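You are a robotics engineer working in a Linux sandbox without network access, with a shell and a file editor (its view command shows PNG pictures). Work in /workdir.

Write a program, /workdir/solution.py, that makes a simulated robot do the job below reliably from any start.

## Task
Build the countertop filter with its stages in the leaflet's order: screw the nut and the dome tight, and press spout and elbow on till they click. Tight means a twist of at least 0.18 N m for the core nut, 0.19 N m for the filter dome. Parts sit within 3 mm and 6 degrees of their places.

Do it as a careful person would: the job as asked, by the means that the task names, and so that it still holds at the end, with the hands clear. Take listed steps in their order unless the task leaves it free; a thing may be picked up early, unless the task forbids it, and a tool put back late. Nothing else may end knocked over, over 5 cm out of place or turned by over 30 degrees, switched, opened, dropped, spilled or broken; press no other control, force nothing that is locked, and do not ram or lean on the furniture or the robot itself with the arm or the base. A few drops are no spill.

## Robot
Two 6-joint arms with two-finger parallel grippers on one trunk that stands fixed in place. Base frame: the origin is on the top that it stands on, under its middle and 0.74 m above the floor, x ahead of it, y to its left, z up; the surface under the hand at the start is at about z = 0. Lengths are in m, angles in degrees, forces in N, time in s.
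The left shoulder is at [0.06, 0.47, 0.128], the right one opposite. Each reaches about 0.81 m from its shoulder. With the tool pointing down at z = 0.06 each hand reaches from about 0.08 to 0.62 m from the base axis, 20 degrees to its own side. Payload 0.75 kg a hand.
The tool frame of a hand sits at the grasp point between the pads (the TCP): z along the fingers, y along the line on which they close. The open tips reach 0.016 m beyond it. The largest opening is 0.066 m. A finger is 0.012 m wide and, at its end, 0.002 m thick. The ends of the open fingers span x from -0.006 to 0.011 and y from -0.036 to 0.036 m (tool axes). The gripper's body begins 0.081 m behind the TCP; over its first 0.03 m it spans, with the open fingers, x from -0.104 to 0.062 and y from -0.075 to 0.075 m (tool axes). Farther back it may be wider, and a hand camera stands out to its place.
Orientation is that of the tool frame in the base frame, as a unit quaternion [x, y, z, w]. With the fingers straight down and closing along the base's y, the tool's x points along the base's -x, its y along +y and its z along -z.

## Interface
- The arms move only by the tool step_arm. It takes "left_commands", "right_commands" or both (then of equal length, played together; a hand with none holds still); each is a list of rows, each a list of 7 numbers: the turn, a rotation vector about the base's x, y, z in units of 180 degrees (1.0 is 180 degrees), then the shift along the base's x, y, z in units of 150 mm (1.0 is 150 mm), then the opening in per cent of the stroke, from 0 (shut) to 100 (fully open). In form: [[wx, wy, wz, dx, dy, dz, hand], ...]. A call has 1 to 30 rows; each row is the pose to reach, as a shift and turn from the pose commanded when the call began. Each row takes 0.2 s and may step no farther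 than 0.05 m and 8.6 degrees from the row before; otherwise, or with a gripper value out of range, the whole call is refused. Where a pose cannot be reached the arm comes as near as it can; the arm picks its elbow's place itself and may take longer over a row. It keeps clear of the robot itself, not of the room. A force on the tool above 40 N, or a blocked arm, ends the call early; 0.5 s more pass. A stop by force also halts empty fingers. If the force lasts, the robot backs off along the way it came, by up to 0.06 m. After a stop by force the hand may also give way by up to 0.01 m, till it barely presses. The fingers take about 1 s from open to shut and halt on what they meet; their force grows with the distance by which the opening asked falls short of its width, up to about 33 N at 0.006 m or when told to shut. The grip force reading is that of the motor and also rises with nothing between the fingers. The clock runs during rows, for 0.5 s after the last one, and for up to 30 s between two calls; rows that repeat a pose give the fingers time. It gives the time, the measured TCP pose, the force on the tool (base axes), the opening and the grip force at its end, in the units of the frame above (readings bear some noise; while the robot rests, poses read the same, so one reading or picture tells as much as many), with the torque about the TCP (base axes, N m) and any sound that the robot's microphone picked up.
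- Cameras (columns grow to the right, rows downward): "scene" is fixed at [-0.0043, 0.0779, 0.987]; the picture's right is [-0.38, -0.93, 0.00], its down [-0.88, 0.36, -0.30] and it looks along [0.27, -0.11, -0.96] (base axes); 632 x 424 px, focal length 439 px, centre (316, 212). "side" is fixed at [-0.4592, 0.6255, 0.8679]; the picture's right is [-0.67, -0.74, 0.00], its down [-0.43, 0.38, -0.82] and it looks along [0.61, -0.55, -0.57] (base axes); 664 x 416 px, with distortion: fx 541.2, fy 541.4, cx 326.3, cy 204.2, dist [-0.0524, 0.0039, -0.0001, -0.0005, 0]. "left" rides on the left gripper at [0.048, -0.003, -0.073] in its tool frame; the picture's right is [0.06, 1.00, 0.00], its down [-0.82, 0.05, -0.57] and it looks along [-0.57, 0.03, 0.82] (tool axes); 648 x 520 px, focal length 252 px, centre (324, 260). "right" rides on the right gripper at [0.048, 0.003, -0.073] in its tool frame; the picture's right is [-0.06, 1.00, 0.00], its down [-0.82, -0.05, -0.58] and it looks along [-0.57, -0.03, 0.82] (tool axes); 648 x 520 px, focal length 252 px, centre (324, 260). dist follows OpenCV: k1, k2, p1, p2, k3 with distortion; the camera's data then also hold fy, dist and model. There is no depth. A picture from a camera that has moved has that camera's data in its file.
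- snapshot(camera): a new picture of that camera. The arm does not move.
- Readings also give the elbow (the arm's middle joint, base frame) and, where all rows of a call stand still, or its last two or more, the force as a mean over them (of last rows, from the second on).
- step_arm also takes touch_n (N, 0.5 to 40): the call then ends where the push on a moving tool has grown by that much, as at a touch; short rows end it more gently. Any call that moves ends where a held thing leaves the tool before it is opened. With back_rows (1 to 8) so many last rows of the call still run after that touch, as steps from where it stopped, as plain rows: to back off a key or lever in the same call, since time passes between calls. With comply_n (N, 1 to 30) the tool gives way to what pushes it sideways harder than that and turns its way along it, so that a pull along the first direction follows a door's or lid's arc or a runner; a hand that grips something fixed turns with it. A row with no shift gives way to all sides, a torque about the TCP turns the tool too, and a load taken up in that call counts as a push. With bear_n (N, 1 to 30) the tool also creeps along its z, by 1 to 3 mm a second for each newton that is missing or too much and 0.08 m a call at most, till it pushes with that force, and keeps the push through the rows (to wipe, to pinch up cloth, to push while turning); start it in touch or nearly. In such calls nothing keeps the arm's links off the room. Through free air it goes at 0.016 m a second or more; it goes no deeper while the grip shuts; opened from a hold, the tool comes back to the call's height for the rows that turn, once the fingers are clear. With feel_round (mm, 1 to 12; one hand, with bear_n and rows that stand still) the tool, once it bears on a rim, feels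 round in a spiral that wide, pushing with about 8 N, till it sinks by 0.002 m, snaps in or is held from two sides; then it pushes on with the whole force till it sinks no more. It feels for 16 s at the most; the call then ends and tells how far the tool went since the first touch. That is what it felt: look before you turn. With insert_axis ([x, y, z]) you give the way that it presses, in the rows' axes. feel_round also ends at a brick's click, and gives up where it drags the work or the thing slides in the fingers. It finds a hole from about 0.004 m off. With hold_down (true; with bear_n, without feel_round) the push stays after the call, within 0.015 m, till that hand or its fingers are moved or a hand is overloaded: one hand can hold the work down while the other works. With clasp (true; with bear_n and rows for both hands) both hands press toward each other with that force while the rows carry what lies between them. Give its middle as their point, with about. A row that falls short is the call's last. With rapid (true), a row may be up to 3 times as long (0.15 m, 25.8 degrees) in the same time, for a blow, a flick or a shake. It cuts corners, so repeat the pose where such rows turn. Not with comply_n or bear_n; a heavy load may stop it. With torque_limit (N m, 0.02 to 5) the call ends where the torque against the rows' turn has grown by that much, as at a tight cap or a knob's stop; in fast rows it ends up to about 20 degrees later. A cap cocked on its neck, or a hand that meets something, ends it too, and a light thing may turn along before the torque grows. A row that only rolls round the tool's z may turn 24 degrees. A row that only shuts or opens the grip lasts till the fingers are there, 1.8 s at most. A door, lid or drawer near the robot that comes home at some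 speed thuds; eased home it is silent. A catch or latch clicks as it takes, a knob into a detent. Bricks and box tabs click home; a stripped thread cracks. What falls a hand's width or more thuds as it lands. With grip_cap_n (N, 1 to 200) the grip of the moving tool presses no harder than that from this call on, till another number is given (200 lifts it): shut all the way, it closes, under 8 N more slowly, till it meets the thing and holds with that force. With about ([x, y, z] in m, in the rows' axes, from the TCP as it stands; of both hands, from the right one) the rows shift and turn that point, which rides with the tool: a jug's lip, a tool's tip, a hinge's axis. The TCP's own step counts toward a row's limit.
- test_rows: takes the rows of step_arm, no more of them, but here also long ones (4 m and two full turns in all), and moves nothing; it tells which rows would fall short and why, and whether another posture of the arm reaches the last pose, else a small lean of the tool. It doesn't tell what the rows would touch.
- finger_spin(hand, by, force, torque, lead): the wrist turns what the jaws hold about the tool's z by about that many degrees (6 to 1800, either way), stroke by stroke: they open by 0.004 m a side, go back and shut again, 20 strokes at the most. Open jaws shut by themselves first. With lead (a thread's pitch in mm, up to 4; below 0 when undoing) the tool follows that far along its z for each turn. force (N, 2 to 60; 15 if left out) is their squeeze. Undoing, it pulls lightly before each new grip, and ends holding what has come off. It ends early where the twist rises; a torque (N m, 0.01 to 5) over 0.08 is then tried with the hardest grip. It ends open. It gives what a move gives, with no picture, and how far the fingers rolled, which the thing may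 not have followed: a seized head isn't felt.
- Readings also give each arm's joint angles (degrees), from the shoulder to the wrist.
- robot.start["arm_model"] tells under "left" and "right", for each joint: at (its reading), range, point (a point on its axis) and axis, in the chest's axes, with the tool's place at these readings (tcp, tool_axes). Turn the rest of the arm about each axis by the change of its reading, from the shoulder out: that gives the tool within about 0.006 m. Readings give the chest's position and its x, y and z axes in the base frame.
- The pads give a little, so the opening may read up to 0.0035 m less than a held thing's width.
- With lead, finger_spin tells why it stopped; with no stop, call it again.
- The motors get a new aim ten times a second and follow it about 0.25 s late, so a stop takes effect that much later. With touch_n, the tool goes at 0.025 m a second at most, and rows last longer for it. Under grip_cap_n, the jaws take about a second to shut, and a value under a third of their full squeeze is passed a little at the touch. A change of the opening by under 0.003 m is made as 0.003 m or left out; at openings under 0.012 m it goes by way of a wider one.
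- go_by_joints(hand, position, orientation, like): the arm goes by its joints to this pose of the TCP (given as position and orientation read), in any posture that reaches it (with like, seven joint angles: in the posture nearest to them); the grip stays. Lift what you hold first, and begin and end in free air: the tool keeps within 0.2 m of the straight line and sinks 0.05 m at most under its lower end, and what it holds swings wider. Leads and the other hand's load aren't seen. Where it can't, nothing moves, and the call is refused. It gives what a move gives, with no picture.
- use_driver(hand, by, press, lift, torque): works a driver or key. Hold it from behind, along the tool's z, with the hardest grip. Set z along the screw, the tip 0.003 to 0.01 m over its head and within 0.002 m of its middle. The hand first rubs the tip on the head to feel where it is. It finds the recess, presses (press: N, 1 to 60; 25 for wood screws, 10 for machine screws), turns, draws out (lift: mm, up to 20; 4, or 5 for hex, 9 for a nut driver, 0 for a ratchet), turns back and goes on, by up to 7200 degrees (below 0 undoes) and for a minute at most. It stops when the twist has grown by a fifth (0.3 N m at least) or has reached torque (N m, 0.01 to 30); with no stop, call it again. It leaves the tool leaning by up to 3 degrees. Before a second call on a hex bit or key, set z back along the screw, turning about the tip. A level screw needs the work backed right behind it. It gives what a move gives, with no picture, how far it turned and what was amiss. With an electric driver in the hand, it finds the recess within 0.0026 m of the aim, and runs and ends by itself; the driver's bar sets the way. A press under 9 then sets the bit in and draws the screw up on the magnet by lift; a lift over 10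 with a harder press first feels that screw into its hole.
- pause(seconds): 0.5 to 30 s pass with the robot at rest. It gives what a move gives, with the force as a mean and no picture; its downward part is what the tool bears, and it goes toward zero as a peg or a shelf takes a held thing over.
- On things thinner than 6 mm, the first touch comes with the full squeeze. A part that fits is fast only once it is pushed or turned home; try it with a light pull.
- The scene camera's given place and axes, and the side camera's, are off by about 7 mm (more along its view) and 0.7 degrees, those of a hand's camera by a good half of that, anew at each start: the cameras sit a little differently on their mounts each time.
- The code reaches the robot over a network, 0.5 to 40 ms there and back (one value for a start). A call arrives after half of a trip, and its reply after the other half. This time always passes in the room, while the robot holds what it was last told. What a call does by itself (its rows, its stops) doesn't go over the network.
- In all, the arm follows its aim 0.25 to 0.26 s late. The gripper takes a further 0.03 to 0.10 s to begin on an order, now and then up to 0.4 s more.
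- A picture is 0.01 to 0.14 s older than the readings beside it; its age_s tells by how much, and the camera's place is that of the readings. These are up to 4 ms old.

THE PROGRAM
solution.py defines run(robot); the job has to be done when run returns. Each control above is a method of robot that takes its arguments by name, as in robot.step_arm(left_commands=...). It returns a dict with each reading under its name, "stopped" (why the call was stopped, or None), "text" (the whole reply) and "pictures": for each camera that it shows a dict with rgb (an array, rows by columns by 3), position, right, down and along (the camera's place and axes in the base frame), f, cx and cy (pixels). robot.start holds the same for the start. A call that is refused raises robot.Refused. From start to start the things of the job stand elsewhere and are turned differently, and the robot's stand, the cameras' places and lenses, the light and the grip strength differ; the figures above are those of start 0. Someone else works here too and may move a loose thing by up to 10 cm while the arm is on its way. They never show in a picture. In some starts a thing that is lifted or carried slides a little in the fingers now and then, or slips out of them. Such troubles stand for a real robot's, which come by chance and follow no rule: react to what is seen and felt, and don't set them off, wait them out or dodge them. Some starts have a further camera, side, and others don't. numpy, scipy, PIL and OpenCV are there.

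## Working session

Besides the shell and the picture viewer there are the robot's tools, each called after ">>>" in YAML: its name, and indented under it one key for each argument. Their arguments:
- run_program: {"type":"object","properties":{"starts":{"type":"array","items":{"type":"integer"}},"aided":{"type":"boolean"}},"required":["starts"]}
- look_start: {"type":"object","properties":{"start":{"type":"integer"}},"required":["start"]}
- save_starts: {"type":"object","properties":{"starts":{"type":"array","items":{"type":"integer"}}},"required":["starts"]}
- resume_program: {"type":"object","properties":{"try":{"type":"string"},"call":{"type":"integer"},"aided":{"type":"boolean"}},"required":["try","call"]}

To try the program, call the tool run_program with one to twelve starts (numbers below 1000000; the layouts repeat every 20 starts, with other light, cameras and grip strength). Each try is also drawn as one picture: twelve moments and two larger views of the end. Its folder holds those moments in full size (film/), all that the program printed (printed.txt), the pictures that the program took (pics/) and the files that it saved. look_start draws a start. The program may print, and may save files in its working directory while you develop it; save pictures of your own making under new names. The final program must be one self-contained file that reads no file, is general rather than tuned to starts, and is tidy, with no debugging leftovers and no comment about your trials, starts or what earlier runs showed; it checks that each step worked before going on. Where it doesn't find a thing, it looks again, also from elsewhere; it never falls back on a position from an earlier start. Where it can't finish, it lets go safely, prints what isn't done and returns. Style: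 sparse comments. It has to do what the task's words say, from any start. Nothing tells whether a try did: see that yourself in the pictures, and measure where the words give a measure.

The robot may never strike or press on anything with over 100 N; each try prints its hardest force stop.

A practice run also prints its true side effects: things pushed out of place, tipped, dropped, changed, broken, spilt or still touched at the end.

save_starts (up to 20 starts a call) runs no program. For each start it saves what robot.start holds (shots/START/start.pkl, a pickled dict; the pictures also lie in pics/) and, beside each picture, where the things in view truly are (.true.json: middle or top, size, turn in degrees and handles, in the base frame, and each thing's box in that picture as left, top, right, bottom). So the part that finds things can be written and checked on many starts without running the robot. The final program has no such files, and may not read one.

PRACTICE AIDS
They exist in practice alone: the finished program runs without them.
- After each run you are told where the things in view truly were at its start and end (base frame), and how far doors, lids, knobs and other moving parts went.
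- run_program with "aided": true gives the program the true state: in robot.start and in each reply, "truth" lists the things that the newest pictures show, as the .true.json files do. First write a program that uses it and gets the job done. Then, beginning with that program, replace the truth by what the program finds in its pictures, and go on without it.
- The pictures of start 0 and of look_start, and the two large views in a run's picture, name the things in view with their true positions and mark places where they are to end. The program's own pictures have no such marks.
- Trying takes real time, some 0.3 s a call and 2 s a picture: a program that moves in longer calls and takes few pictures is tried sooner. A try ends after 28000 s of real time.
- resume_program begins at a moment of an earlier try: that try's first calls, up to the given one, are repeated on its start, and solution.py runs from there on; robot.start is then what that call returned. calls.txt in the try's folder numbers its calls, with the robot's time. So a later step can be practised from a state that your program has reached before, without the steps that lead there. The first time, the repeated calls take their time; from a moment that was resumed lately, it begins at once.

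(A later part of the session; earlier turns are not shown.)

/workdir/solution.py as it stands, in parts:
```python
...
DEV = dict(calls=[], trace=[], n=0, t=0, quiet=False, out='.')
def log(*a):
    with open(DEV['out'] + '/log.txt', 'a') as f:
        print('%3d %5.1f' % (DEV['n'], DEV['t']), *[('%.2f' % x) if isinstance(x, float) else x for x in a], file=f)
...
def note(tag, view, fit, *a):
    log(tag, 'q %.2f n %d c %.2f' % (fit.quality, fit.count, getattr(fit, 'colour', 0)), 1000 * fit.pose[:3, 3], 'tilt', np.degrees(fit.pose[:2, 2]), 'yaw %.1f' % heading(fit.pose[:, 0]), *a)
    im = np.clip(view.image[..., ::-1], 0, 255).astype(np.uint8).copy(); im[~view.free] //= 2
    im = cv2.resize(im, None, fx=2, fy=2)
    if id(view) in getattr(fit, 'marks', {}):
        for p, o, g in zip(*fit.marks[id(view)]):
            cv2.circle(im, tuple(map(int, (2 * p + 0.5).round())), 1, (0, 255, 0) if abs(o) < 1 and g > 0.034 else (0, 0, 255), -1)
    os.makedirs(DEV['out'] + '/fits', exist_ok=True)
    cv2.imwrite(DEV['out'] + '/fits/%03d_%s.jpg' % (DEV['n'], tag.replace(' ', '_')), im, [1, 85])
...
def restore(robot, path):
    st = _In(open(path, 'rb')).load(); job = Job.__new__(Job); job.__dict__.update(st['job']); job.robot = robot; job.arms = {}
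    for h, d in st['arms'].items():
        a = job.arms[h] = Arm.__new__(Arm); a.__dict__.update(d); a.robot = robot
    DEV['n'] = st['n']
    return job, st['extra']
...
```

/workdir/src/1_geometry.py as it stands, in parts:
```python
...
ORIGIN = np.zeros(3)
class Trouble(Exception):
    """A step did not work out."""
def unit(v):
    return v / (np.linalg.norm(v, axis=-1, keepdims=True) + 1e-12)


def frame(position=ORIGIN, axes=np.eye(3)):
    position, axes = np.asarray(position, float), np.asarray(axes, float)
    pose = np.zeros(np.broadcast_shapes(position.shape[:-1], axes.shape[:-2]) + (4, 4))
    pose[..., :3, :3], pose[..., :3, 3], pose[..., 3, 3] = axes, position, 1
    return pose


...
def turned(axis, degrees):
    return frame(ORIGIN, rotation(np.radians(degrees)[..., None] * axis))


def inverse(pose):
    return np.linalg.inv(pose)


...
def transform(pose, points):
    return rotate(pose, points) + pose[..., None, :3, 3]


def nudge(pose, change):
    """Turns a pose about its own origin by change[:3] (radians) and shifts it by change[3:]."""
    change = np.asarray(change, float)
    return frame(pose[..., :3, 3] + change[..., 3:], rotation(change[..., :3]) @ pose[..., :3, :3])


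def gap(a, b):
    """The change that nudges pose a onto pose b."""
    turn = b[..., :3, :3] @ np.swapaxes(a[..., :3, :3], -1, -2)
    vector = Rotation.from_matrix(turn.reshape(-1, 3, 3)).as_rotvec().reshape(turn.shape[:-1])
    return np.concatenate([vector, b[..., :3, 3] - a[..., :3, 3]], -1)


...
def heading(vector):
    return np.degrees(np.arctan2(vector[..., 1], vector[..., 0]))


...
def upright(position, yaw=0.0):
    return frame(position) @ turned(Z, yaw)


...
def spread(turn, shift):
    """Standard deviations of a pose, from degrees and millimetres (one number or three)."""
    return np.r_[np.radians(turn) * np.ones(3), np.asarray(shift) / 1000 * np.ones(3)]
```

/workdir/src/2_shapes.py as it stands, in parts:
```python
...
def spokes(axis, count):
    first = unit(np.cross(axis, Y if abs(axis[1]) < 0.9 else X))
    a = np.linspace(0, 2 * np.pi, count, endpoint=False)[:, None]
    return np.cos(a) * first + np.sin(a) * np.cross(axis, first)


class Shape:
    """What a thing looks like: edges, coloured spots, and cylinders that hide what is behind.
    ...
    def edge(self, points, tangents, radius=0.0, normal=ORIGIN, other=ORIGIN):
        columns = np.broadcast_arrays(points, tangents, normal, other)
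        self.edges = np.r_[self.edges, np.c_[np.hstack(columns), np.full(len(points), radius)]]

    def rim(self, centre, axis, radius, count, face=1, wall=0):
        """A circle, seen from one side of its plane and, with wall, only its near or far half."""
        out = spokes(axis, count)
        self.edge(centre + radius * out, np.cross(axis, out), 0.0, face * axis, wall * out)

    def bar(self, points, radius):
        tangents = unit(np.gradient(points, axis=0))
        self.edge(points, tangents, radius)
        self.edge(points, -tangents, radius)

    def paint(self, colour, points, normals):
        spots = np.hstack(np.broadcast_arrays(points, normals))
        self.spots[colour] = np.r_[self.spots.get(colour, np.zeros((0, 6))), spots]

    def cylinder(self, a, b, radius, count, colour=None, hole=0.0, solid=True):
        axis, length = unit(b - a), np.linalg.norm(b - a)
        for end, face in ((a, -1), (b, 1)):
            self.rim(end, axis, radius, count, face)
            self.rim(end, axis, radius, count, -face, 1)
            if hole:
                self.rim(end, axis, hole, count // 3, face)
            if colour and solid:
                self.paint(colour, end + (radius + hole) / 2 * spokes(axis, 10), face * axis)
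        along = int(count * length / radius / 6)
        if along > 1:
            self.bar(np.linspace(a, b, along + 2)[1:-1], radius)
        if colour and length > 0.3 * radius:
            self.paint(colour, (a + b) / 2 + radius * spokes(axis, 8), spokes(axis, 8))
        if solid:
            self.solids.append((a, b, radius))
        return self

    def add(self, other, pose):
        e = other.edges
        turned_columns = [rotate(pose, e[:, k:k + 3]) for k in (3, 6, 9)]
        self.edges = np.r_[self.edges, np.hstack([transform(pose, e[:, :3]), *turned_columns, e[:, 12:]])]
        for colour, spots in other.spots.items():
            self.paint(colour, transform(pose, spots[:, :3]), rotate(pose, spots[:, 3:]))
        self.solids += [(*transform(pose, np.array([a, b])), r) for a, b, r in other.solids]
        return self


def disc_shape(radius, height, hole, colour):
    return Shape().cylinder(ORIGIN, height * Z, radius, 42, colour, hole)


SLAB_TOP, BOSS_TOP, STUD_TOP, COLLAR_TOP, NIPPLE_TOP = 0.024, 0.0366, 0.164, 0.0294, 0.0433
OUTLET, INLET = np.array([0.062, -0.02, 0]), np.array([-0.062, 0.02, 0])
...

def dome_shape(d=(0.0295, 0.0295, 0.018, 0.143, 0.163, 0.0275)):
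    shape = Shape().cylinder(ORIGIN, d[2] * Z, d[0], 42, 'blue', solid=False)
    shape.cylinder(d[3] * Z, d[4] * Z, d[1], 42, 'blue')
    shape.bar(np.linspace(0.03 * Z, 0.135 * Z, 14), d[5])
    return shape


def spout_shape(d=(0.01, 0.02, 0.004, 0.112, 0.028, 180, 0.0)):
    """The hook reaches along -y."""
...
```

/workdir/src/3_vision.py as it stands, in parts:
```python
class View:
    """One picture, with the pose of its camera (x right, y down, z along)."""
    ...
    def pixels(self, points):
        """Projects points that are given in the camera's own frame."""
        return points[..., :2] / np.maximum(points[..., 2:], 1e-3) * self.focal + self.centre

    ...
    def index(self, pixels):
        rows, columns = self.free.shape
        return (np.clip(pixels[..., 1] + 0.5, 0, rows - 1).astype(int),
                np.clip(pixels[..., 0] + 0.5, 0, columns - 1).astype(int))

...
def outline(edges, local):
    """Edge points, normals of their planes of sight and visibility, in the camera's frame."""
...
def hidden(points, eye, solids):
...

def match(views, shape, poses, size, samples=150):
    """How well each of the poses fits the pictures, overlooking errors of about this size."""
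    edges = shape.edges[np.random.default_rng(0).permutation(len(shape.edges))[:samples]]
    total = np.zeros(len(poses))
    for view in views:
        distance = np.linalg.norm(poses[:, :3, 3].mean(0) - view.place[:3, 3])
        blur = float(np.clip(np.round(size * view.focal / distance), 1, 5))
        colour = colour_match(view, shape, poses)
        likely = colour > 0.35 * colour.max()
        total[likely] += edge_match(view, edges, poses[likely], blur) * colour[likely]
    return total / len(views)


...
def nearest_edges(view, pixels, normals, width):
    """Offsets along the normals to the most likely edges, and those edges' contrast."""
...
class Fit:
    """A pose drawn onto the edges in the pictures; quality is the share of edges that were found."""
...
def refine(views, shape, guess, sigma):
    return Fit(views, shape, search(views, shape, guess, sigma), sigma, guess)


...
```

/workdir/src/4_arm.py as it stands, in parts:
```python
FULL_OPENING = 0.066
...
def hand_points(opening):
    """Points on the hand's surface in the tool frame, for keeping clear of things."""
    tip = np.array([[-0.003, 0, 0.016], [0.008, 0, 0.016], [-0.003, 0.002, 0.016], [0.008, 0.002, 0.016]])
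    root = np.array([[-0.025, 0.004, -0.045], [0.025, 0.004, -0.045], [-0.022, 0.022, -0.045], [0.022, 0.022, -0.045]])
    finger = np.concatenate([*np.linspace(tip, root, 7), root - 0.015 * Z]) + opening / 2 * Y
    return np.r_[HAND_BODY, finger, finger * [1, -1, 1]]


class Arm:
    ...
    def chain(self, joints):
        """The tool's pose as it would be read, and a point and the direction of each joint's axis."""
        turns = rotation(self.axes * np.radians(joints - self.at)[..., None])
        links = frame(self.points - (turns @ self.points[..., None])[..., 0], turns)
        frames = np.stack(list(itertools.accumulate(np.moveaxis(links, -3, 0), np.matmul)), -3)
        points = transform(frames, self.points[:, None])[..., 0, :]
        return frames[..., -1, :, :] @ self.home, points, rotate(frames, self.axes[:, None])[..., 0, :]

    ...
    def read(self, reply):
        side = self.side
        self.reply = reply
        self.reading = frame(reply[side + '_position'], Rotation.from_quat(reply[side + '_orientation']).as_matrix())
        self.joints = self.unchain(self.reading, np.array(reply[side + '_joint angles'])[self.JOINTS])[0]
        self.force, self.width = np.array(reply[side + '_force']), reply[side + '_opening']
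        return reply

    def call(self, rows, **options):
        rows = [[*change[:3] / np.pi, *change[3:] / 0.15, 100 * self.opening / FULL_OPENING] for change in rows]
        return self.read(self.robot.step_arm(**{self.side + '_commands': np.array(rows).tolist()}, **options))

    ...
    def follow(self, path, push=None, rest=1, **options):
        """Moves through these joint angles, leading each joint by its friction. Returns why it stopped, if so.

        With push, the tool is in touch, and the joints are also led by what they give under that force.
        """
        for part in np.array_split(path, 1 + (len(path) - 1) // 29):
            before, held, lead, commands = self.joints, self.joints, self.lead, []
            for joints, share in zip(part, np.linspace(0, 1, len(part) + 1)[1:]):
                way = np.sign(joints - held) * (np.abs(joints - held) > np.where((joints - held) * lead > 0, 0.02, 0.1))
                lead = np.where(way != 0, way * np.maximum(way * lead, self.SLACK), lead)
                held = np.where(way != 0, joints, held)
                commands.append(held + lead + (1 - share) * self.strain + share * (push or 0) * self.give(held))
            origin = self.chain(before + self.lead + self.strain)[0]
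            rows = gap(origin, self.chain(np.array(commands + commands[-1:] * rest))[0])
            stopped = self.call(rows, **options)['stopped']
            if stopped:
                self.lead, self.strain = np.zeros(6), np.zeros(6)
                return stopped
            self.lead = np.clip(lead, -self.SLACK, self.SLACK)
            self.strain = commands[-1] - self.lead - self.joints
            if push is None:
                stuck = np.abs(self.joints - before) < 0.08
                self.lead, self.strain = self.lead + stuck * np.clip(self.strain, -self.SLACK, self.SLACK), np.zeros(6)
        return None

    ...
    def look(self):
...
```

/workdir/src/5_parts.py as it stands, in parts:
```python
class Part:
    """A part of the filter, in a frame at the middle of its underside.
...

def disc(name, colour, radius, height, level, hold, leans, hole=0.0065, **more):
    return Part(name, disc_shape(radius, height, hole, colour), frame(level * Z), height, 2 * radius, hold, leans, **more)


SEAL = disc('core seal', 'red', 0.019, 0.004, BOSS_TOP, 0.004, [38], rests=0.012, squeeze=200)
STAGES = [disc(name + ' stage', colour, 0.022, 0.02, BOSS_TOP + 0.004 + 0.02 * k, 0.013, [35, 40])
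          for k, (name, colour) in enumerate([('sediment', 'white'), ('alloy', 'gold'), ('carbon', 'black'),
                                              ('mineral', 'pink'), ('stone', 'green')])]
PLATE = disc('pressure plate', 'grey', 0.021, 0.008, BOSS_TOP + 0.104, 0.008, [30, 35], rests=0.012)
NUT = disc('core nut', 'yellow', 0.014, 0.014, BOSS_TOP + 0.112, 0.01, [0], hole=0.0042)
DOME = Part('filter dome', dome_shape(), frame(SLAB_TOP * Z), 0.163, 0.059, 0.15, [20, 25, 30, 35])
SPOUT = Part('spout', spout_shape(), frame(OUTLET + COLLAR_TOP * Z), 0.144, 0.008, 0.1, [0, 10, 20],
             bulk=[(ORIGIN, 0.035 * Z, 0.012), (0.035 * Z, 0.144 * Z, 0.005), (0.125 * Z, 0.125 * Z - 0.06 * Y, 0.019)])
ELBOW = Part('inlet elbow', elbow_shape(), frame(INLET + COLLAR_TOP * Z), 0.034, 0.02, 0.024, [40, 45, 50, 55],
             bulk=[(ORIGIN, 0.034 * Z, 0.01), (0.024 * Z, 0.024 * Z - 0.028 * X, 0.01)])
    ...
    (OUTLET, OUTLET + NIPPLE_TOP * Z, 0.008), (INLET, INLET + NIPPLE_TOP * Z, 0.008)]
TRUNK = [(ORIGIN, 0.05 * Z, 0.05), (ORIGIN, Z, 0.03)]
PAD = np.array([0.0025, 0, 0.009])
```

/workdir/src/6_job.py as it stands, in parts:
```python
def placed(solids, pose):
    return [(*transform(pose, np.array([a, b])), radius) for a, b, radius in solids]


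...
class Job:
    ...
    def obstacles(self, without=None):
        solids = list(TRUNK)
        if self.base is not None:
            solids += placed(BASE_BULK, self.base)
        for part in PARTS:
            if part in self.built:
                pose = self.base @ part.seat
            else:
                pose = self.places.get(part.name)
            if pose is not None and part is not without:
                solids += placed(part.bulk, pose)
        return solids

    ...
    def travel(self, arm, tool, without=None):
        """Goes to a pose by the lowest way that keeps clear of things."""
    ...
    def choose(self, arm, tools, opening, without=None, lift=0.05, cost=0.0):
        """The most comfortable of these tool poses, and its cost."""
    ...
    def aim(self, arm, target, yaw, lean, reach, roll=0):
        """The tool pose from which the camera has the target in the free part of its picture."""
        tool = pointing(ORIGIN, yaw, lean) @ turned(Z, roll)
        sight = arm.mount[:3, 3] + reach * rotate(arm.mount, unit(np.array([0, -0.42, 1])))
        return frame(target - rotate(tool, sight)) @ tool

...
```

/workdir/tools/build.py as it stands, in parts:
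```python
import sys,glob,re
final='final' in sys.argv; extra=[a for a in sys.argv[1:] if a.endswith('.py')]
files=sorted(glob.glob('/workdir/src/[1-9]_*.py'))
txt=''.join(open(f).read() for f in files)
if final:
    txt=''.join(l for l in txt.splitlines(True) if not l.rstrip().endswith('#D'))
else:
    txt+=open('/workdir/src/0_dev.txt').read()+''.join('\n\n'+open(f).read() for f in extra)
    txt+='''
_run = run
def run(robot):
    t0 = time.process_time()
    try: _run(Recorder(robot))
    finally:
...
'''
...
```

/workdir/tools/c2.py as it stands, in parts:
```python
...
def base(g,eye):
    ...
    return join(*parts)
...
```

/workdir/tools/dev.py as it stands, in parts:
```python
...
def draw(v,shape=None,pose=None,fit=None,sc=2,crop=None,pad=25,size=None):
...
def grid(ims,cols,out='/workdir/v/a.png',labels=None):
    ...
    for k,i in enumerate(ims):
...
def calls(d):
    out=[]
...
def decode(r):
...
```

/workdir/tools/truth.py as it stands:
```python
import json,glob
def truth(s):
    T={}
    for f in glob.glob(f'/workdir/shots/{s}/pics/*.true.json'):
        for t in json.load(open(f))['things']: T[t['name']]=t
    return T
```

View /workdir/runs/012_start0/film.png

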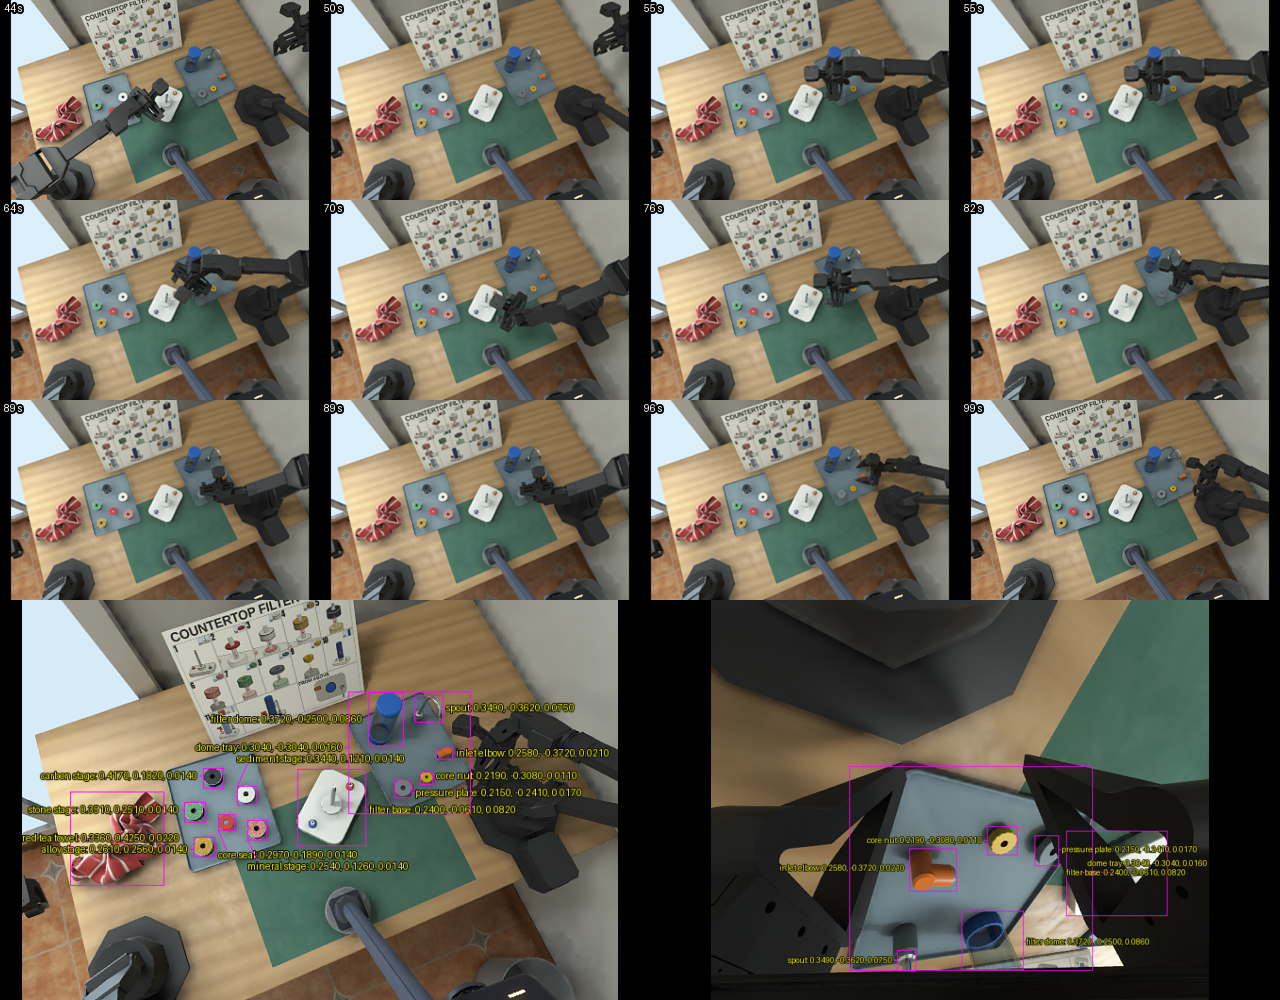

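```bash
cd /workdir; python3 - <<'E'
exec(open('/workdir/tools/dev.py').read())
job,_=restore(None,'runs/012_start0/ck_034_right.pkl'); a=job.arms['right']
L=calls('runs/012_start0'); a.read(L[-1][2]); print(L[-1][2]['stopped'], L[-1][2].keys())
P=transform(a.tool,hand_points(0.066)); d=np.linalg.norm(P[:,:2]-a.points[0][:2],axis=1); k=np.argsort(d)[:5]; print(a.points, d[k]*1000,P[k]*1000, hand_points(.066)[k]*1000, a.limits)
print(a.chain(a.joints)[1])
ims=[]
for i in (36,38,40,42,44,46,48):
    r=decode(L[i-18][2]); ims.append(r['pictures']['right']['rgb'][40:300,170:480,::-1])
grid([cv2.resize(i,None,fx=1.5,fy=1.5,interpolation=cv2.INTER_CUBIC) for i in ims],3)
E
```

```text
None dict_keys(['stopped', 'text', 't', 'left_position', 'left_orientation', 'left_force', 'left_ft_torque', 'left_opening', 'left_gripper_force', 'left_joint angles', 'left_elbow', 'right_position', 'right_orientation', 'right_force', 'right_ft_torque', 'right_opening', 'right_gripper_force', 'right_joint angles', 'right_elbow', 'right hand out of reach, approached as far as the arm can', "right joints allow a turn about the tool's z of", 'chest position', 'chest axes', 'pictures'])
[[ 0.06 -0.47  0.08]
 [ 0.06 -0.47  0.13]
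 [ 0.18 -0.3   0.35]
 [ 0.29 -0.15  0.41]
 [ 0.35 -0.07  0.44]
 [ 0.35 -0.07  0.34]] [57.73 57.84 58.37 58.94 59.15] [[ 108.77 -439.18  135.53]
 [ 113.28 -447.63  132.67]
 [ 110.77 -441.26  144.84]
 [ 115.27 -449.72  141.98]
 [ 112.76 -443.35  154.16]] [[ 68.    10.   -66.  ]
 [ 68.     0.   -66.  ]
 [ 68.    10.   -75.75]
 [ 68.     0.   -75.75]
 [ 68.    10.   -85.5 ]] [[-175.  175.]
 [-104.   70.]
 [   2.  178.]
 [-175.  175.]
 [-105.  126.]
 [-175.  175.]]
[[ 0.06 -0.47  0.08]
 [ 0.06 -0.47  0.13]
 [-0.05 -0.49  0.41]
 [ 0.11 -0.46  0.31]
 [ 0.2  -0.44  0.25]
 [ 0.18 -0.42  0.15]]
```

View /workdir/v/a.png

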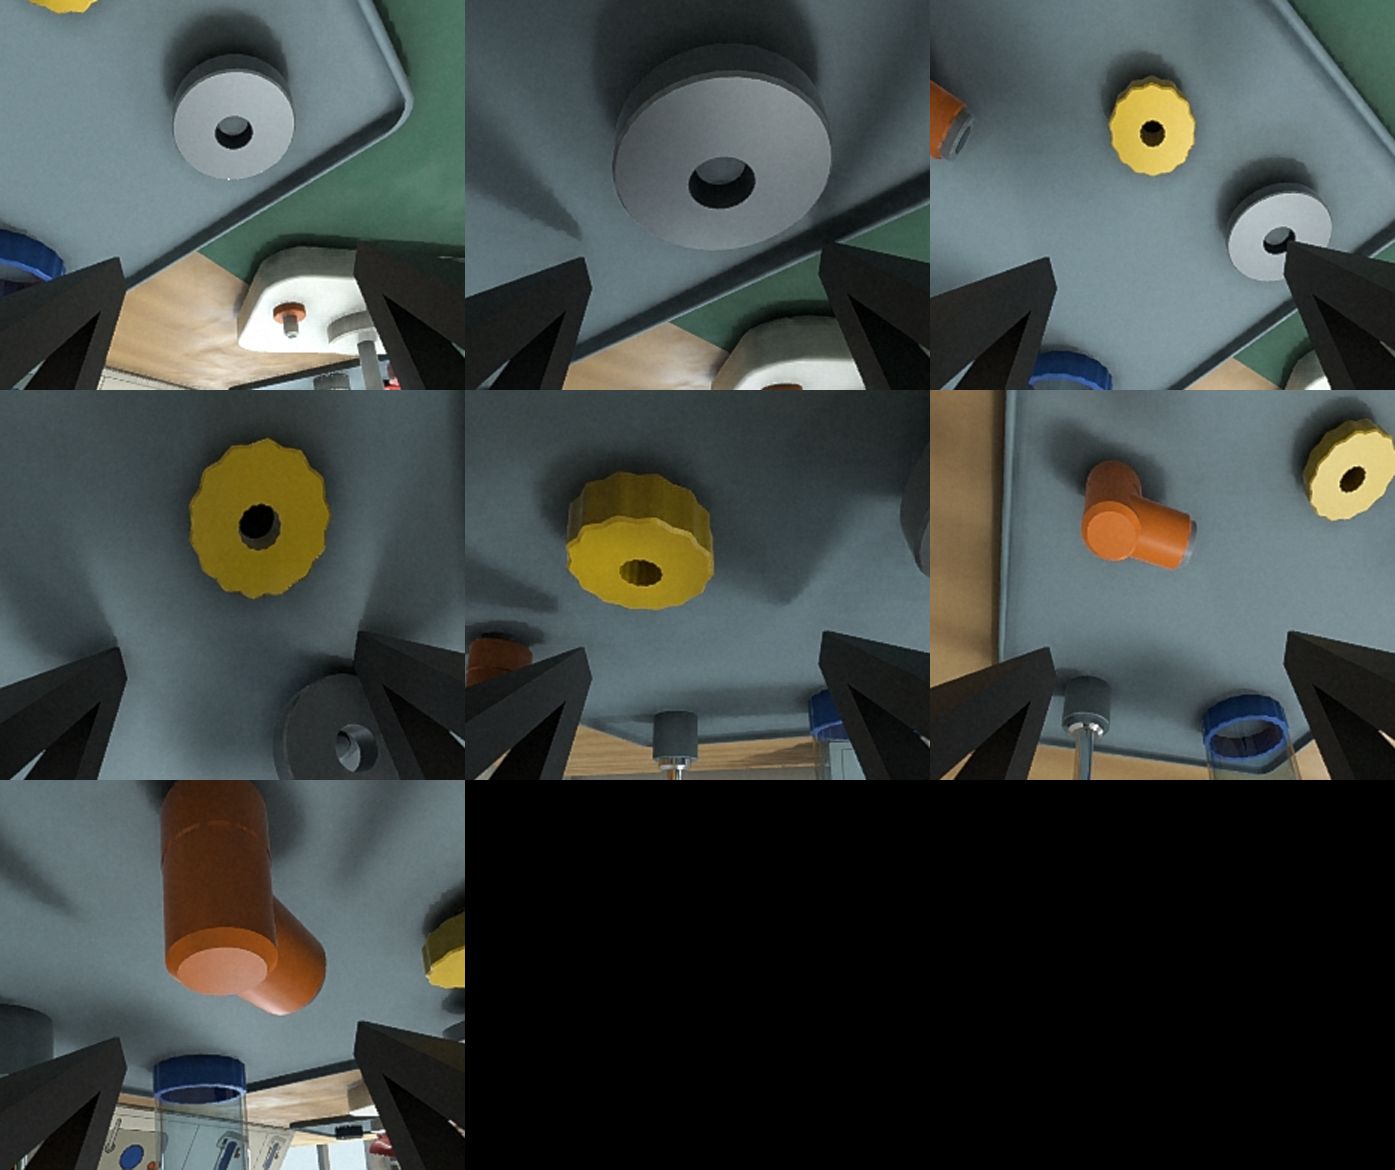

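```bash
cd /workdir; python3 - <<'E'
p='src/4_arm.py'; s=open(p).read()
s=s.replace('''            stopped = self.call(rows, **options)['stopped']
''','''            reply = self.call(rows, **options)
            stopped = reply['stopped'] or next((key for key in reply if 'out of reach' in key), None)
''')
open(p,'w').write(s)
p='src/5_parts.py'; s=open(p).read()
s=s.replace('''TRUNK = [(ORIGIN, 0.05 * Z, 0.05), (ORIGIN, Z, 0.03)]''','''TRUNK = [(ORIGIN, 0.05 * Z, 0.05), (ORIGIN, Z, 0.03)]
PEDESTAL = [(ORIGIN, 0.03 * Z, 0.11), (ORIGIN, 0.2 * Z, 0.07)]''')
open(p,'w').write(s)
p='src/6_job.py'; s=open(p).read()
s=s.replace('''        solids = list(TRUNK)
''','''        solids = list(TRUNK)
        for arm in self.arms.values():
            solids += placed(PEDESTAL, frame(arm.shoulder * [1, 1, 0]))
''')
open(p,'w').write(s)
E
cat > exp/s3.py <<'E'
def run(robot):
    job, extra = restore(robot, '/workdir/runs/012_start0/ck_034_right.pkl')
    left, arm = job.arms['left'], job.arms['right']
    off = job.base[:3, 3] - [0.24, -0.061, 0]
    for n, p, yaw in (('spout', (0.349 + 0.025, -0.362, 0.004), -87), ('pressure plate', (0.216, -0.244, 0.012), 0), ('core nut', (0.219, -0.309, 0.004), 0),
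                      ('filter dome', (0.371, -0.251, 0.004), 0), ('inlet elbow', (0.2585, -0.382, 0.004), -87)):
        job.places[n] = upright(np.array(p) + off, yaw)
    views = []
    for part, plans in ((PLATE, ((0, 30, 0.15, 0), (0, 35, 0.09, 0))), (NUT, ((0, 10, 0.15, 0), (0, 0, 0.11, 0), (-30, 30, 0.1, 0))),
                        (ELBOW, ((0, 15, 0.16, 0), (-40, 40, 0.11, 0), (-100, 45, 0.11, 0), (60, 35, 0.11, 0))),
                        (SPOUT, ((0, 10, 0.25, 0), (0, 45, 0.19, 0), (60, 40, 0.19, 0), (-30, 45, 0.16, 0), (30, 20, 0.17, 0))),
                        (DOME, ((0, 10, 0.27, 0), (0, 45, 0.2, 0), (-40, 40, 0.2, 0), (0, 25, 0.19, 0)))):
        at = job.places[part.name][:3, 3] + part.height / 2 * Z
        for yaw, lean, reach, roll in plans:
            tools = job.aim(arm, at, heading(at - arm.shoulder) + yaw + np.array([0, -15, 15, -30, 30.]), lean, reach, roll)
            k, cost = job.choose(arm, tools, FULL_OPENING, lift=0, cost=np.array([0, .5, .5, 1, 1]))
            try:
                if cost > 4: raise Trouble('cost %.1f' % cost)
                job.travel(arm, tools[k])
            except Trouble as t:
                log(t); continue
            v = arm.look(); log(part.name, 'view'); views.append((part.name, DEV['n'], v.place, v.free))
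            pickle.dump((views, job.places), open('views.pkl', 'wb'))
E
python3 tools/build.py exp/s3.py
```

```text
1034 lines
```

>>> resume_program:
  try: "012_start0"
  call: 34

```text
start 0: the program ran to its end; ended at 138 s after 37 calls; force stops 0; side effects: none; picture: runs/013_start0/film.png
truly, at the start (base frame, m): filter base middle [0.24, -0.061, 0.082], turned 132.0 degrees; core seal middle [0.297, 0.189, 0.014], turned 87.0 degrees; sediment stage middle [0.344, 0.121, 0.014], turned 87.0 degrees; alloy stage middle [0.261, 0.256, 0.014], turned 87.0 degrees; carbon stage middle [0.417, 0.182, 0.014], turned 87.0 degrees; mineral stage middle [0.254, 0.126, 0.014], turned 87.0 degrees; stone stage middle [0.351, 0.251, 0.014], turned 87.0 degrees; pressure plate middle [0.216, -0.244, 0.016], turned 93.0 degrees; core nut middle [0.219, -0.309, 0.011], turned -87.0 degrees; filter dome middle [0.371, -0.251, 0.086], turned -87.0 degrees; spout middle [0.349, -0.362, 0.075], turned -87.0 degrees; inlet elbow middle [0.258, -0.373, 0.021], turned -87.0 degrees; stage tray middle [0.342, 0.186, 0.007], turned -93.0 degrees; countertop filter leaflet middle [0.595, -0.055, 0.133], turned -90.0 degrees; dome tray middle [0.304, -0.304, 0.016], turned -87.0 degrees; red tea towel middle [0.336, 0.425, 0.022], its own corners [[0.377, 0.407, 0.001], [0.431, 0.338, 0.044], [0.276, 0.401, 0.001], [0.337, 0.542, 0.001]], 21% lying open
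truly, at the end (base frame, m): filter base middle [0.24, -0.061, 0.082], turned 132.0 degrees; core seal middle [0.297, 0.189, 0.014], turned 87.0 degrees; sediment stage middle [0.344, 0.121, 0.014], turned 87.0 degrees; alloy stage middle [0.261, 0.256, 0.014], turned 87.0 degrees; carbon stage middle [0.417, 0.182, 0.014], turned 87.0 degrees; mineral stage middle [0.254, 0.126, 0.014], turned 87.0 degrees; stone stage middle [0.351, 0.251, 0.014], turned 87.0 degrees; pressure plate middle [0.216, -0.244, 0.016], turned 93.0 degrees; core nut middle [0.307, -0.312, 0.011], turned -87.0 degrees; filter dome middle [0.371, -0.251, 0.086], turned -87.0 degrees; spout middle [0.349, -0.362, 0.075], turned -87.0 degrees; inlet elbow middle [0.258, -0.373, 0.021], turned -87.0 degrees; dome tray middle [0.304, -0.304, 0.016], turned -87.0 degrees; red tea towel middle [0.336, 0.425, 0.022], its own corners [[0.377, 0.407, 0.001], [0.431, 0.338, 0.044], [0.276, 0.401, 0.001], [0.337, 0.542, 0.001]], 21% lying open; countertop filter leaflet middle [0.595, -0.055, 0.133], turned -90.0 degrees
```

```bash
cd /workdir; grep -v "^ *[0-9]* *[0-9.]* travel" runs/013_start0/log.txt | cut -c1-200 | tr '\n' ';'; python3 - <<'E'
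exec(open('/workdir/tools/dev.py').read())
L=calls('runs/013_start0'); views,places=pickle.load(open('runs/013_start0/views.pkl','rb'))
ims=[];lab=[]
for n,i,pl,fr in views:
    if n in('pressure plate',): continue
    r=decode(L[i-34][2]); ims.append(r['pictures']['right']['rgb'][0:330,150:500,::-1]); lab.append('%s %d'%(n,i))
grid(ims,4,labels=lab)
E
```

```text
 36  77.9 pressure plate view; 38  80.5 pressure plate view; 40  83.2 core nut view; 42  85.0 core nut view; 44  88.3 core nut view; 46  90.4 inlet elbow view; 48  94.1 inlet elbow view; 50  96.0 inlet elbow view; 53 107.2 inlet elbow view; 55 111.3 spout view; 57 114.2 spout view; 59 120.0 spout view; 61 126.1 spout view; 63 129.0 spout view; 65 130.9 filter dome view; 67 132.9 filter dome view; 69 135.6 filter dome view; 71 138.1 filter dome view; 71 138.1 cpu 2.40;
```

View /workdir/v/a.png

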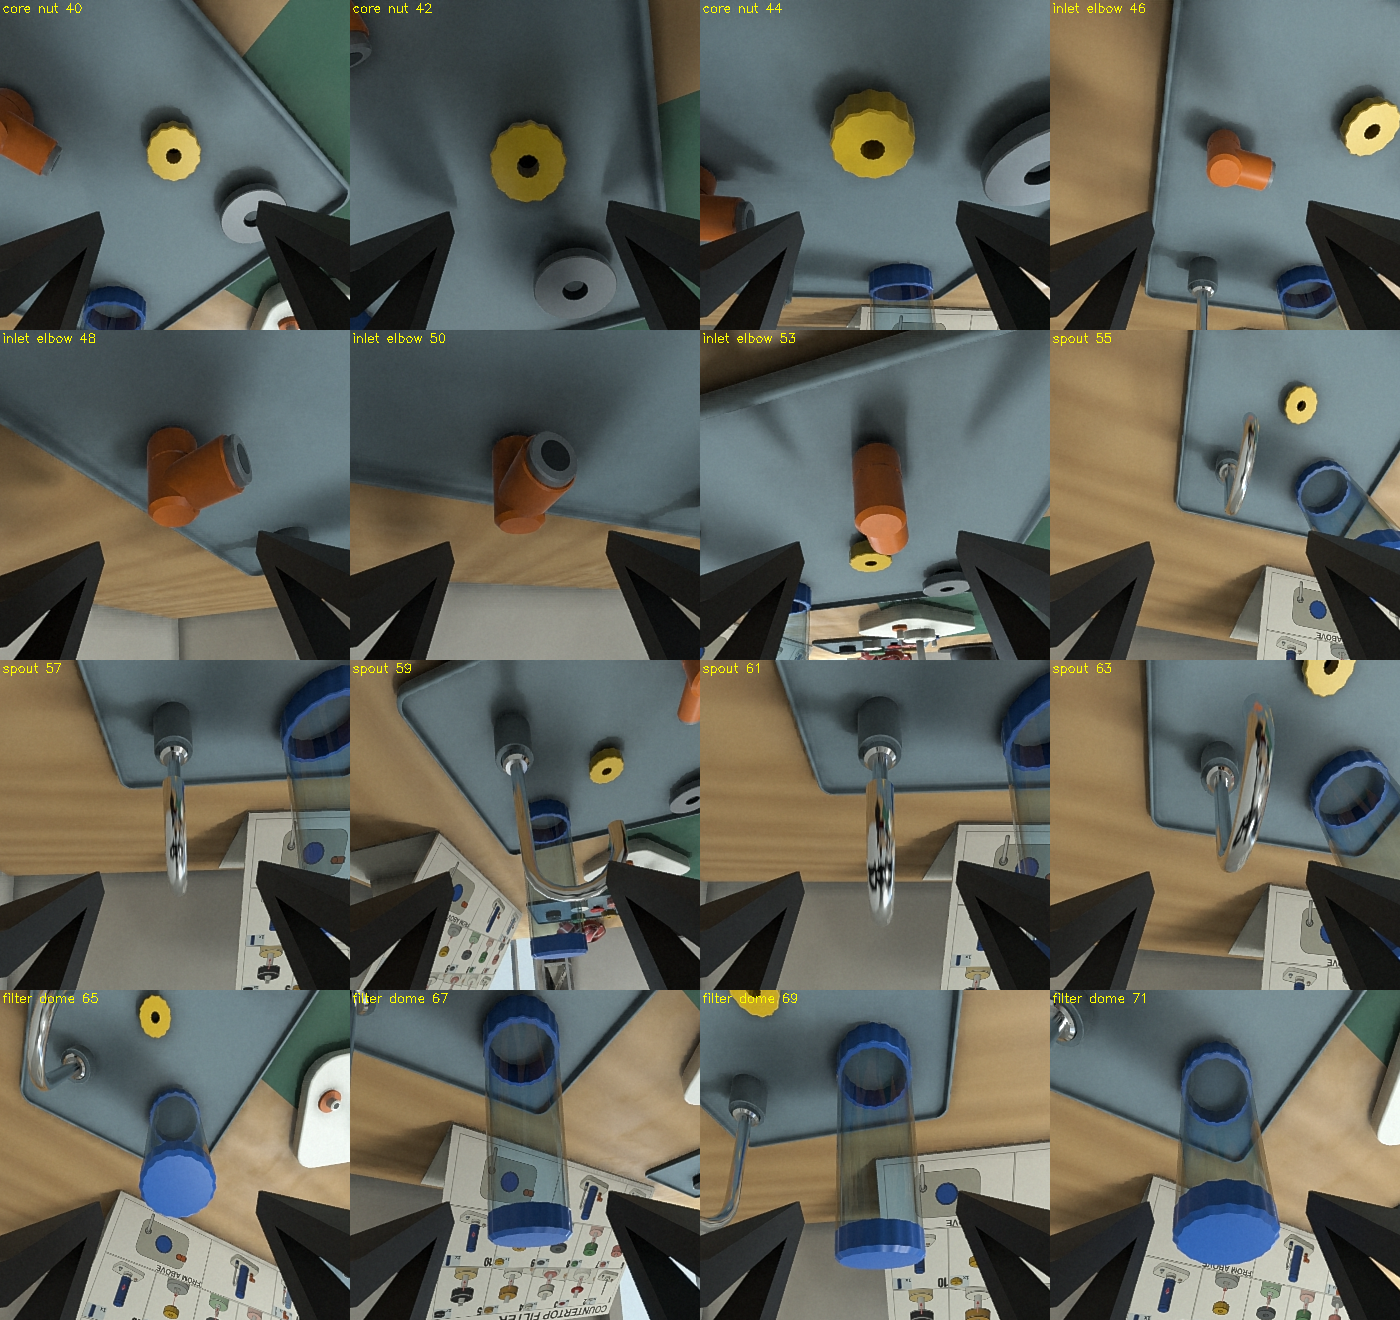

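```bash
cd /workdir; python3 - <<'E'
p='src/2_shapes.py'; s=open(p).read()
a=s.index("    def cylinder(self"); b=s.index("    def add(self")
s=s[:a]+'''    def lathe(self, profile, count, colour=None, solid=True):
        """The outline of a body that is round about z, from its profile: (radius, height) going up."""
        profile = np.array([(0, profile[0][1]), *profile, (0, profile[-1][1])])
        normals, out = unit(np.diff(profile, axis=0))[:, ::-1] * [1, -1], spokes(Z, count)
        faces = [radial * out + axial * Z for radial, axial in normals]
        for (radius, height), below, above in zip(profile[1:], faces, faces[1:]):
            for sign in (1, -1):
                self.edge(radius * out + height * Z, np.cross(Z, out), 0.0, sign * below, -sign * above)
        radius, widest = profile[:, 0].max(), profile[profile[:, 0] == profile[:, 0].max(), 1]
        a, b = widest.min() * Z, widest.max() * Z
        if (along := round(count * (b - a)[2] / radius / 6)) > 1:
            self.bar(np.linspace(a, b, along + 2)[1:-1], radius)
        if colour:
            self.paint(colour, profile[-1, 1] * Z + 0.65 * radius * spokes(Z, 10), Z)
            self.paint(colour, profile[0, 1] * Z + 0.65 * radius * spokes(Z, 10), -Z)
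            if (b - a)[2] > 0.4 * radius:
                self.paint(colour, (a + b) / 2 + radius * spokes(Z, 8), spokes(Z, 8))
        if solid:
            self.solids.append((profile[0, 1] * Z, profile[-1, 1] * Z, profile[1:-1, 0].min()))
        return self

'''+s[b:]
s=s.replace('''    def rim(self, centre, axis, radius, count, face=1, wall=0):
        """A circle, seen from one side of its plane and, with wall, only its near or far half."""
        out = spokes(axis, count)
        self.edge(centre + radius * out, np.cross(axis, out), 0.0, face * axis, wall * out)
''','''    def rim(self, centre, radius, count, face=1, wall=0):
        """A level circle, seen from above (or below) and, with wall, only its near or far half."""
        out = spokes(Z, count)
        self.edge(centre + radius * out, np.cross(Z, out), 0.0, face * Z, wall * out)
        return self
''')
import re
s=re.sub(r"shape\.rim\(([^\n]*?), Z, ",r"shape.rim(\1, ",s)
a=s.index("def disc_shape"); b=s.index("SLAB_TOP, BOSS_TOP")
s=s[:a]+'''def washer_shape(colour, d):
    radius, height, chamfer, hole = d
    inner = radius - chamfer
    shape = Shape().lathe([(inner, 0), (radius, chamfer), (radius, height - chamfer), (inner, height)], 48, colour)
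    return shape.rim(height * Z, inner, 24, wall=1).rim(height * Z, hole, 24).rim(ORIGIN, hole, 12, -1)


def stage_shape(colour, d=(0.022, 0.02, 0.002, 0.0065)):
    radius, height, band, hole = d
    shape = Shape().lathe([(radius, 0), (radius, height)], 42, colour).rim(height * Z, hole, 20)
    return shape.rim((height - band) * Z, radius, 24, wall=1).rim(band * Z, radius, 24, wall=1)


def nut_shape(d=(0.014, 0.0005, 0.014, 0.0042, 0.0)):
    shape, out = Shape(), spokes(Z, 96)
    ring = out * (d[0] + d[1] * np.cos(12 * np.radians(heading(out))))[:, None]
    tangents = unit(np.roll(ring, -1, 0) - np.roll(ring, 1, 0))
    shape.edge(ring + d[2] * Z, tangents, 0.0, Z)
    shape.edge(ring + d[4] * Z, tangents, 0.0, Z, out)
    shape.paint('yellow', d[2] * Z + 0.009 * spokes(Z, 10), Z)
    shape.paint('yellow', 0.007 * Z + 0.013 * spokes(Z, 8), spokes(Z, 8))
    shape.solids.append((ORIGIN, d[2] * Z, 0.0135))
    return shape.rim(d[2] * Z, d[3], 20)


'''+s[b:]
a=s.index("def dome_shape")
s=s[:a]+'''def dome_shape(d=(0.029, 0.018, 0.0255, 0.029, 0.143, 0.160, 0.026, 0.163, 0.0275)):
    shape = Shape().lathe([(d[0], 0), (d[0], d[1])], 42, solid=False).rim(d[1] * Z, d[2], 36)
    shape.paint('blue', d[1] / 2 * Z + d[0] * spokes(Z, 16), spokes(Z, 16))
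    shape.lathe([(d[3], d[4]), (d[3], d[5]), (d[6], d[7])], 42, 'blue')
    shape.bar(np.linspace(0.03 * Z, 0.135 * Z, 12), d[8])
    return shape


def tube_shape(d=(0.004, 0.112, 0.028, 0.1)):
    """The spout's hook reaches along -y."""
    shape, a = Shape(), np.radians(np.linspace(0, 180, 24))[:, None]
    hook = d[1] * Z + d[2] * (np.sin(a) * Z + (np.cos(a) - 1) * Y)
    tail = np.linspace(hook[-1], hook[-1] * Y + d[3] * Z, 4)[1:]
    shape.bar(np.r_[np.linspace(0.042 * Z, d[1] * Z, 18, endpoint=False), hook, tail], d[0])
    return shape


def socket_shape(d=(0.012, 0.028)):
    return Shape().lathe([(d[0], 0), (d[0], d[1])], 36)


def elbow_shape(d=(0.01, 0.032, 0.008, 0.034, 0.0095, 0.024, 0.025, 0.008, 0.028, 0.005)):
    """The branch points along -x."""
    shape = Shape().lathe([(d[0], 0), (d[0], d[1]), (d[2], d[3])], 30, 'orange').rim(d[3] * Z, d[2], 16, wall=1)
    branch = Shape().rim(d[6] * Z, d[4], 24).rim(d[6] * Z, d[4], 24, -1, 1)
    branch.rim(d[8] * Z, d[7], 24).rim(d[8] * Z, d[9], 14)
    branch.bar(np.linspace(0.011 * Z, 0.023 * Z, 7), d[4])
    branch.paint('orange', 0.017 * Z + d[4] * spokes(Z, 12), spokes(Z, 12))
    branch.solids += [(ORIGIN, d[6] * Z, d[4]), (ORIGIN, d[8] * Z, d[7])]
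    return shape.add(branch, frame(d[5] * Z) @ turned(Y, -90))
'''
open(p,'w').write(s)
p='src/5_parts.py'; s=open(p).read()
s=s.replace('''def disc(name, colour, radius, height, level, hold, leans, hole=0.0065, **more):
    return Part(name, disc_shape(radius, height, hole, colour), frame(level * Z), height, 2 * radius, hold, leans, **more)''','''def disc(name, shape, radius, height, level, hold, leans, **more):
    return Part(name, shape, frame(level * Z), height, 2 * radius, hold, leans, **more)''')
s=s.replace("'core seal', 'red',","'core seal', washer_shape('red', (0.019, 0.004, 0.0007, 0.0064)),").replace("name + ' stage', colour,","name + ' stage', stage_shape(colour),")
s=s.replace("'pressure plate', 'grey',","'pressure plate', washer_shape('grey', (0.021, 0.008, 0.001, 0.0064)),").replace("'core nut', 'yellow',","'core nut', nut_shape(),").replace(", hole=0.0042)",")").replace("spout_shape()","tube_shape()")
open(p,'w').write(s)
p='src/3_vision.py'; s=open(p).read()
s=s.replace('''    edges = shape.edges[np.random.default_rng(0).permutation(len(shape.edges))[:samples]]
    total = np.zeros(len(poses))
    for view in views:
''','''    total = np.zeros(len(poses))
    for view in views:
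        shown = outline(shape.edges, inverse(view.place) @ poses[::1 + len(poses) // 12])[2].any(0)
        edges = np.random.default_rng(0).permutation(shape.edges[shown])[:samples]
''').replace("samples=150","samples=100")
open(p,'w').write(s)
E
cat > tools/shapefit.py <<'E'
exec(open('/workdir/tools/dev.py').read())
import inspect
LL={}
def getview(d,i,off,place,free=None):
    if d not in LL: LL[d]=calls('runs/'+d)
    v=View(list(decode(LL[d][i-off][2])['pictures'].values())[0]); v.place=place
    if free is not None: v.free=free
    return v
def shapefit(make,d,dsig,groups,iters=(4,3,2,2,1.5),sig0=spread((1,1,8),(4,4,2)),cam=spread(0.1,0.3),tilt=0.3):
    """groups: list of (pose, [views])"""
    d0=np.array(d); d=d0.copy(); dsig=np.array(dsig)*1e-3+1e-9
    poses=[refine(vs[:1],make(d),p,sig0).pose for p,vs in groups]
    poses=[Fit(vs,make(d),p,sig0,widths=(7,5,3)).pose for p,(_,vs) in zip(poses,groups)]
    poses=[upright(p[:3,3],heading(p[:,0])) for p in poses]
    V=[(g,v) for g,(_,vs) in enumerate(groups) for v in vs]; psig=spread((tilt,tilt,10),5)
    x=np.zeros(len(d)+6*len(groups)+6*len(V)); nd=len(d); ng=len(groups)
    def unpack(x):
        P=[nudge(p,x[nd+6*g:nd+6*g+6]*psig) for g,p in enumerate(poses)]
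        return d0+x[:nd]*dsig,P,[nudge(P[g],x[nd+6*ng+6*k:nd+6*ng+6*k+6]*cam) for k,(g,v) in enumerate(V)]
    for w in iters:
        dd,P,PV=unpack(x); sh=make(dd); T=[]
        for (g,v),p in zip(V,PV):
            local=inverse(v.place)@p; pts,ac,seen=outline(sh.edges,local); px=v.pixels(pts); seen&=v.free[v.index(px)]
            seen[seen]=~hidden(transform(inverse(local),pts[seen]),inverse(local)[:3,3],sh.solids)
            n=unit(ac[seen,:2]); off,c=nearest_edges(v,px[seen],n,w); T.append((seen,n,px[seen]+n*off[:,None],np.clip(c/0.12,0,1)))
        def res(x):
            dd,P,PV=unpack(x); E=make(dd).edges
            if len(E)!=len(sh.edges): E=sh.edges
            r=[((v.pixels(outline(E[s],inverse(v.place)@p)[0])-q)*n).sum(1)*wt/0.6 for (g,v),p,(s,n,q,wt) in zip(V,PV,T)]
            r=np.concatenate(r); r=np.sign(r)*np.sqrt(np.log1p(r**2))
            return np.r_[r,x]
        x=least_squares(res,x,max_nfev=8,diff_step=None,x_scale=1.0).x
    dd,P,PV=unpack(x); print('d',np.round(dd*1000,2).tolist())
    for p in P: print('   pose',1000*p[:3,3],'yaw %.1f'%heading(p[:,0]),np.degrees(p[:2,2]))
    ims=[]
    for (g,v),p in zip(V,PV):
        f=Fit([v],make(dd),p,spread((2,2,3),2),widths=(2,2,2)); print('   view q %.2f n %d'%(f.quality,f.count),'own-common',1000*gap(P[g],f.pose)[3:],np.degrees(gap(P[g],f.pose)[:3]))
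        ims.append(draw(v,fit=f,crop='auto',pad=8,size=340))
    return dd,ims
def default(f): return inspect.signature(f).parameters['d'].default
E
cat > tools/s5.py <<'E'
exec(open('/workdir/tools/shapefit.py').read())
views,places=pickle.load(open('runs/013_start0/views.pkl','rb'))
G={}
for n,i,pl,fr in views: G.setdefault(n,[]).append(getview('013_start0',i,34,pl,fr))
ims=[]
print('plate'); ims+=shapefit(lambda d:washer_shape('grey',d),(0.021,0.008,0.001,0.0064),(0.3,0.2,1,1),[(places['pressure plate'],G['pressure plate']+G['core nut'][:2])])[1][:2]
print('nut'); ims+=shapefit(nut_shape,default(nut_shape),(0.5,0.5,0.1,1,1),[(places['core nut'],G['core nut'][::-1])])[1]
print('elbow'); ims+=shapefit(elbow_shape,default(elbow_shape),(.2,1,1,.2,1,1.5,2,1,.4,1),[(places['inlet elbow'],G['inlet elbow'])])[1]
print('dome'); ims+=shapefit(dome_shape,default(dome_shape),(1,3,2,1,4,2,2,.2,1.5),[(places['filter dome'],G['filter dome'])],iters=(6,5,4,3,2,2))[1]
grid(ims,4)
E
time python3 tools/s5.py
```

```text
plate
d [20.72, 8.12, 0.4, 6.4]
   pose [ 215.31 -246.63   12.54] yaw 9.4 [ 0.14 -0.08]
   view q 1.00 n 78 own-common [-0.17 -0.42  0.21] [ 0.    0.15 -0.04]
   view q 0.94 n 83 own-common [-0.52 -0.22  0.24] [-0.21  0.28  0.19]
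   view q 0.98 n 56 own-common [ 0.2   0.34 -0.07] [ 0.64  0.12 -0.35]
   view q 0.95 n 81 own-common [ 0.14  0.35 -0.09] [ 0.   -0.13  0.64]
nut
d [13.78, 0.06, 13.98, 4.06, 2.12]
   pose [ 218.18 -311.21    4.83] yaw 0.9 [-0.24  0.06]
   view q 0.70 n 155 own-common [ 0.01 -0.06 -0.08] [ 0.11 -0.54 -0.63]
   view q 0.84 n 140 own-common [-0.01 -0.07  0.35] [-0.5   0.12  0.4 ]
   view q 0.95 n 152 own-common [ 0.66  0.24 -1.04] [-0.11 -0.4   0.59]
elbow
d [10.11, 31.55, 7.96, 34.26, 9.44, 23.4, 25.15, 7.75, 27.97, 4.91]
   pose [ 257.79 -384.66    3.27] yaw -89.5 [0.14 0.21]
   view q 0.93 n 81 own-common [ 1.65  1.15 -1.32] [ 0.38 -2.    1.84]
   view q 0.75 n 123 own-common [ 0.43 -0.18  0.3 ] [ 0.69 -0.19  0.59]
   view q 0.57 n 118 own-common [0.01 0.11 1.31] [-1.91 -1.84 -0.37]
   view q 0.33 n 89 own-common [ 0.45 -0.78  0.1 ] [-0.22 -0.51 -0.08]
dome
d [28.99, 17.52, 25.3, 28.84, 144.83, 159.21, 25.38, 163.0, 28.87]
   pose [ 370.31 -254.42    4.66] yaw 9.2 [0.21 0.1 ]
   view q 0.78 n 152 own-common [ 0.24 -0.33 -0.97] [-0.2   0.18  0.47]
   view q 0.94 n 155 own-common [ 0.14  0.14 -0.44] [-0.11  0.25 -0.16]
   view q 0.93 n 155 own-common [ 0.26  0.31 -0.05] [ 0.18  0.12 -0.52]
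   view q 0.91 n 152 own-common [ 0.27 -0.04 -0.46] [-0.23  0.06  0.3 ]
real	0m12.188s
user	0m19.544s
sys	0m0.277s
```

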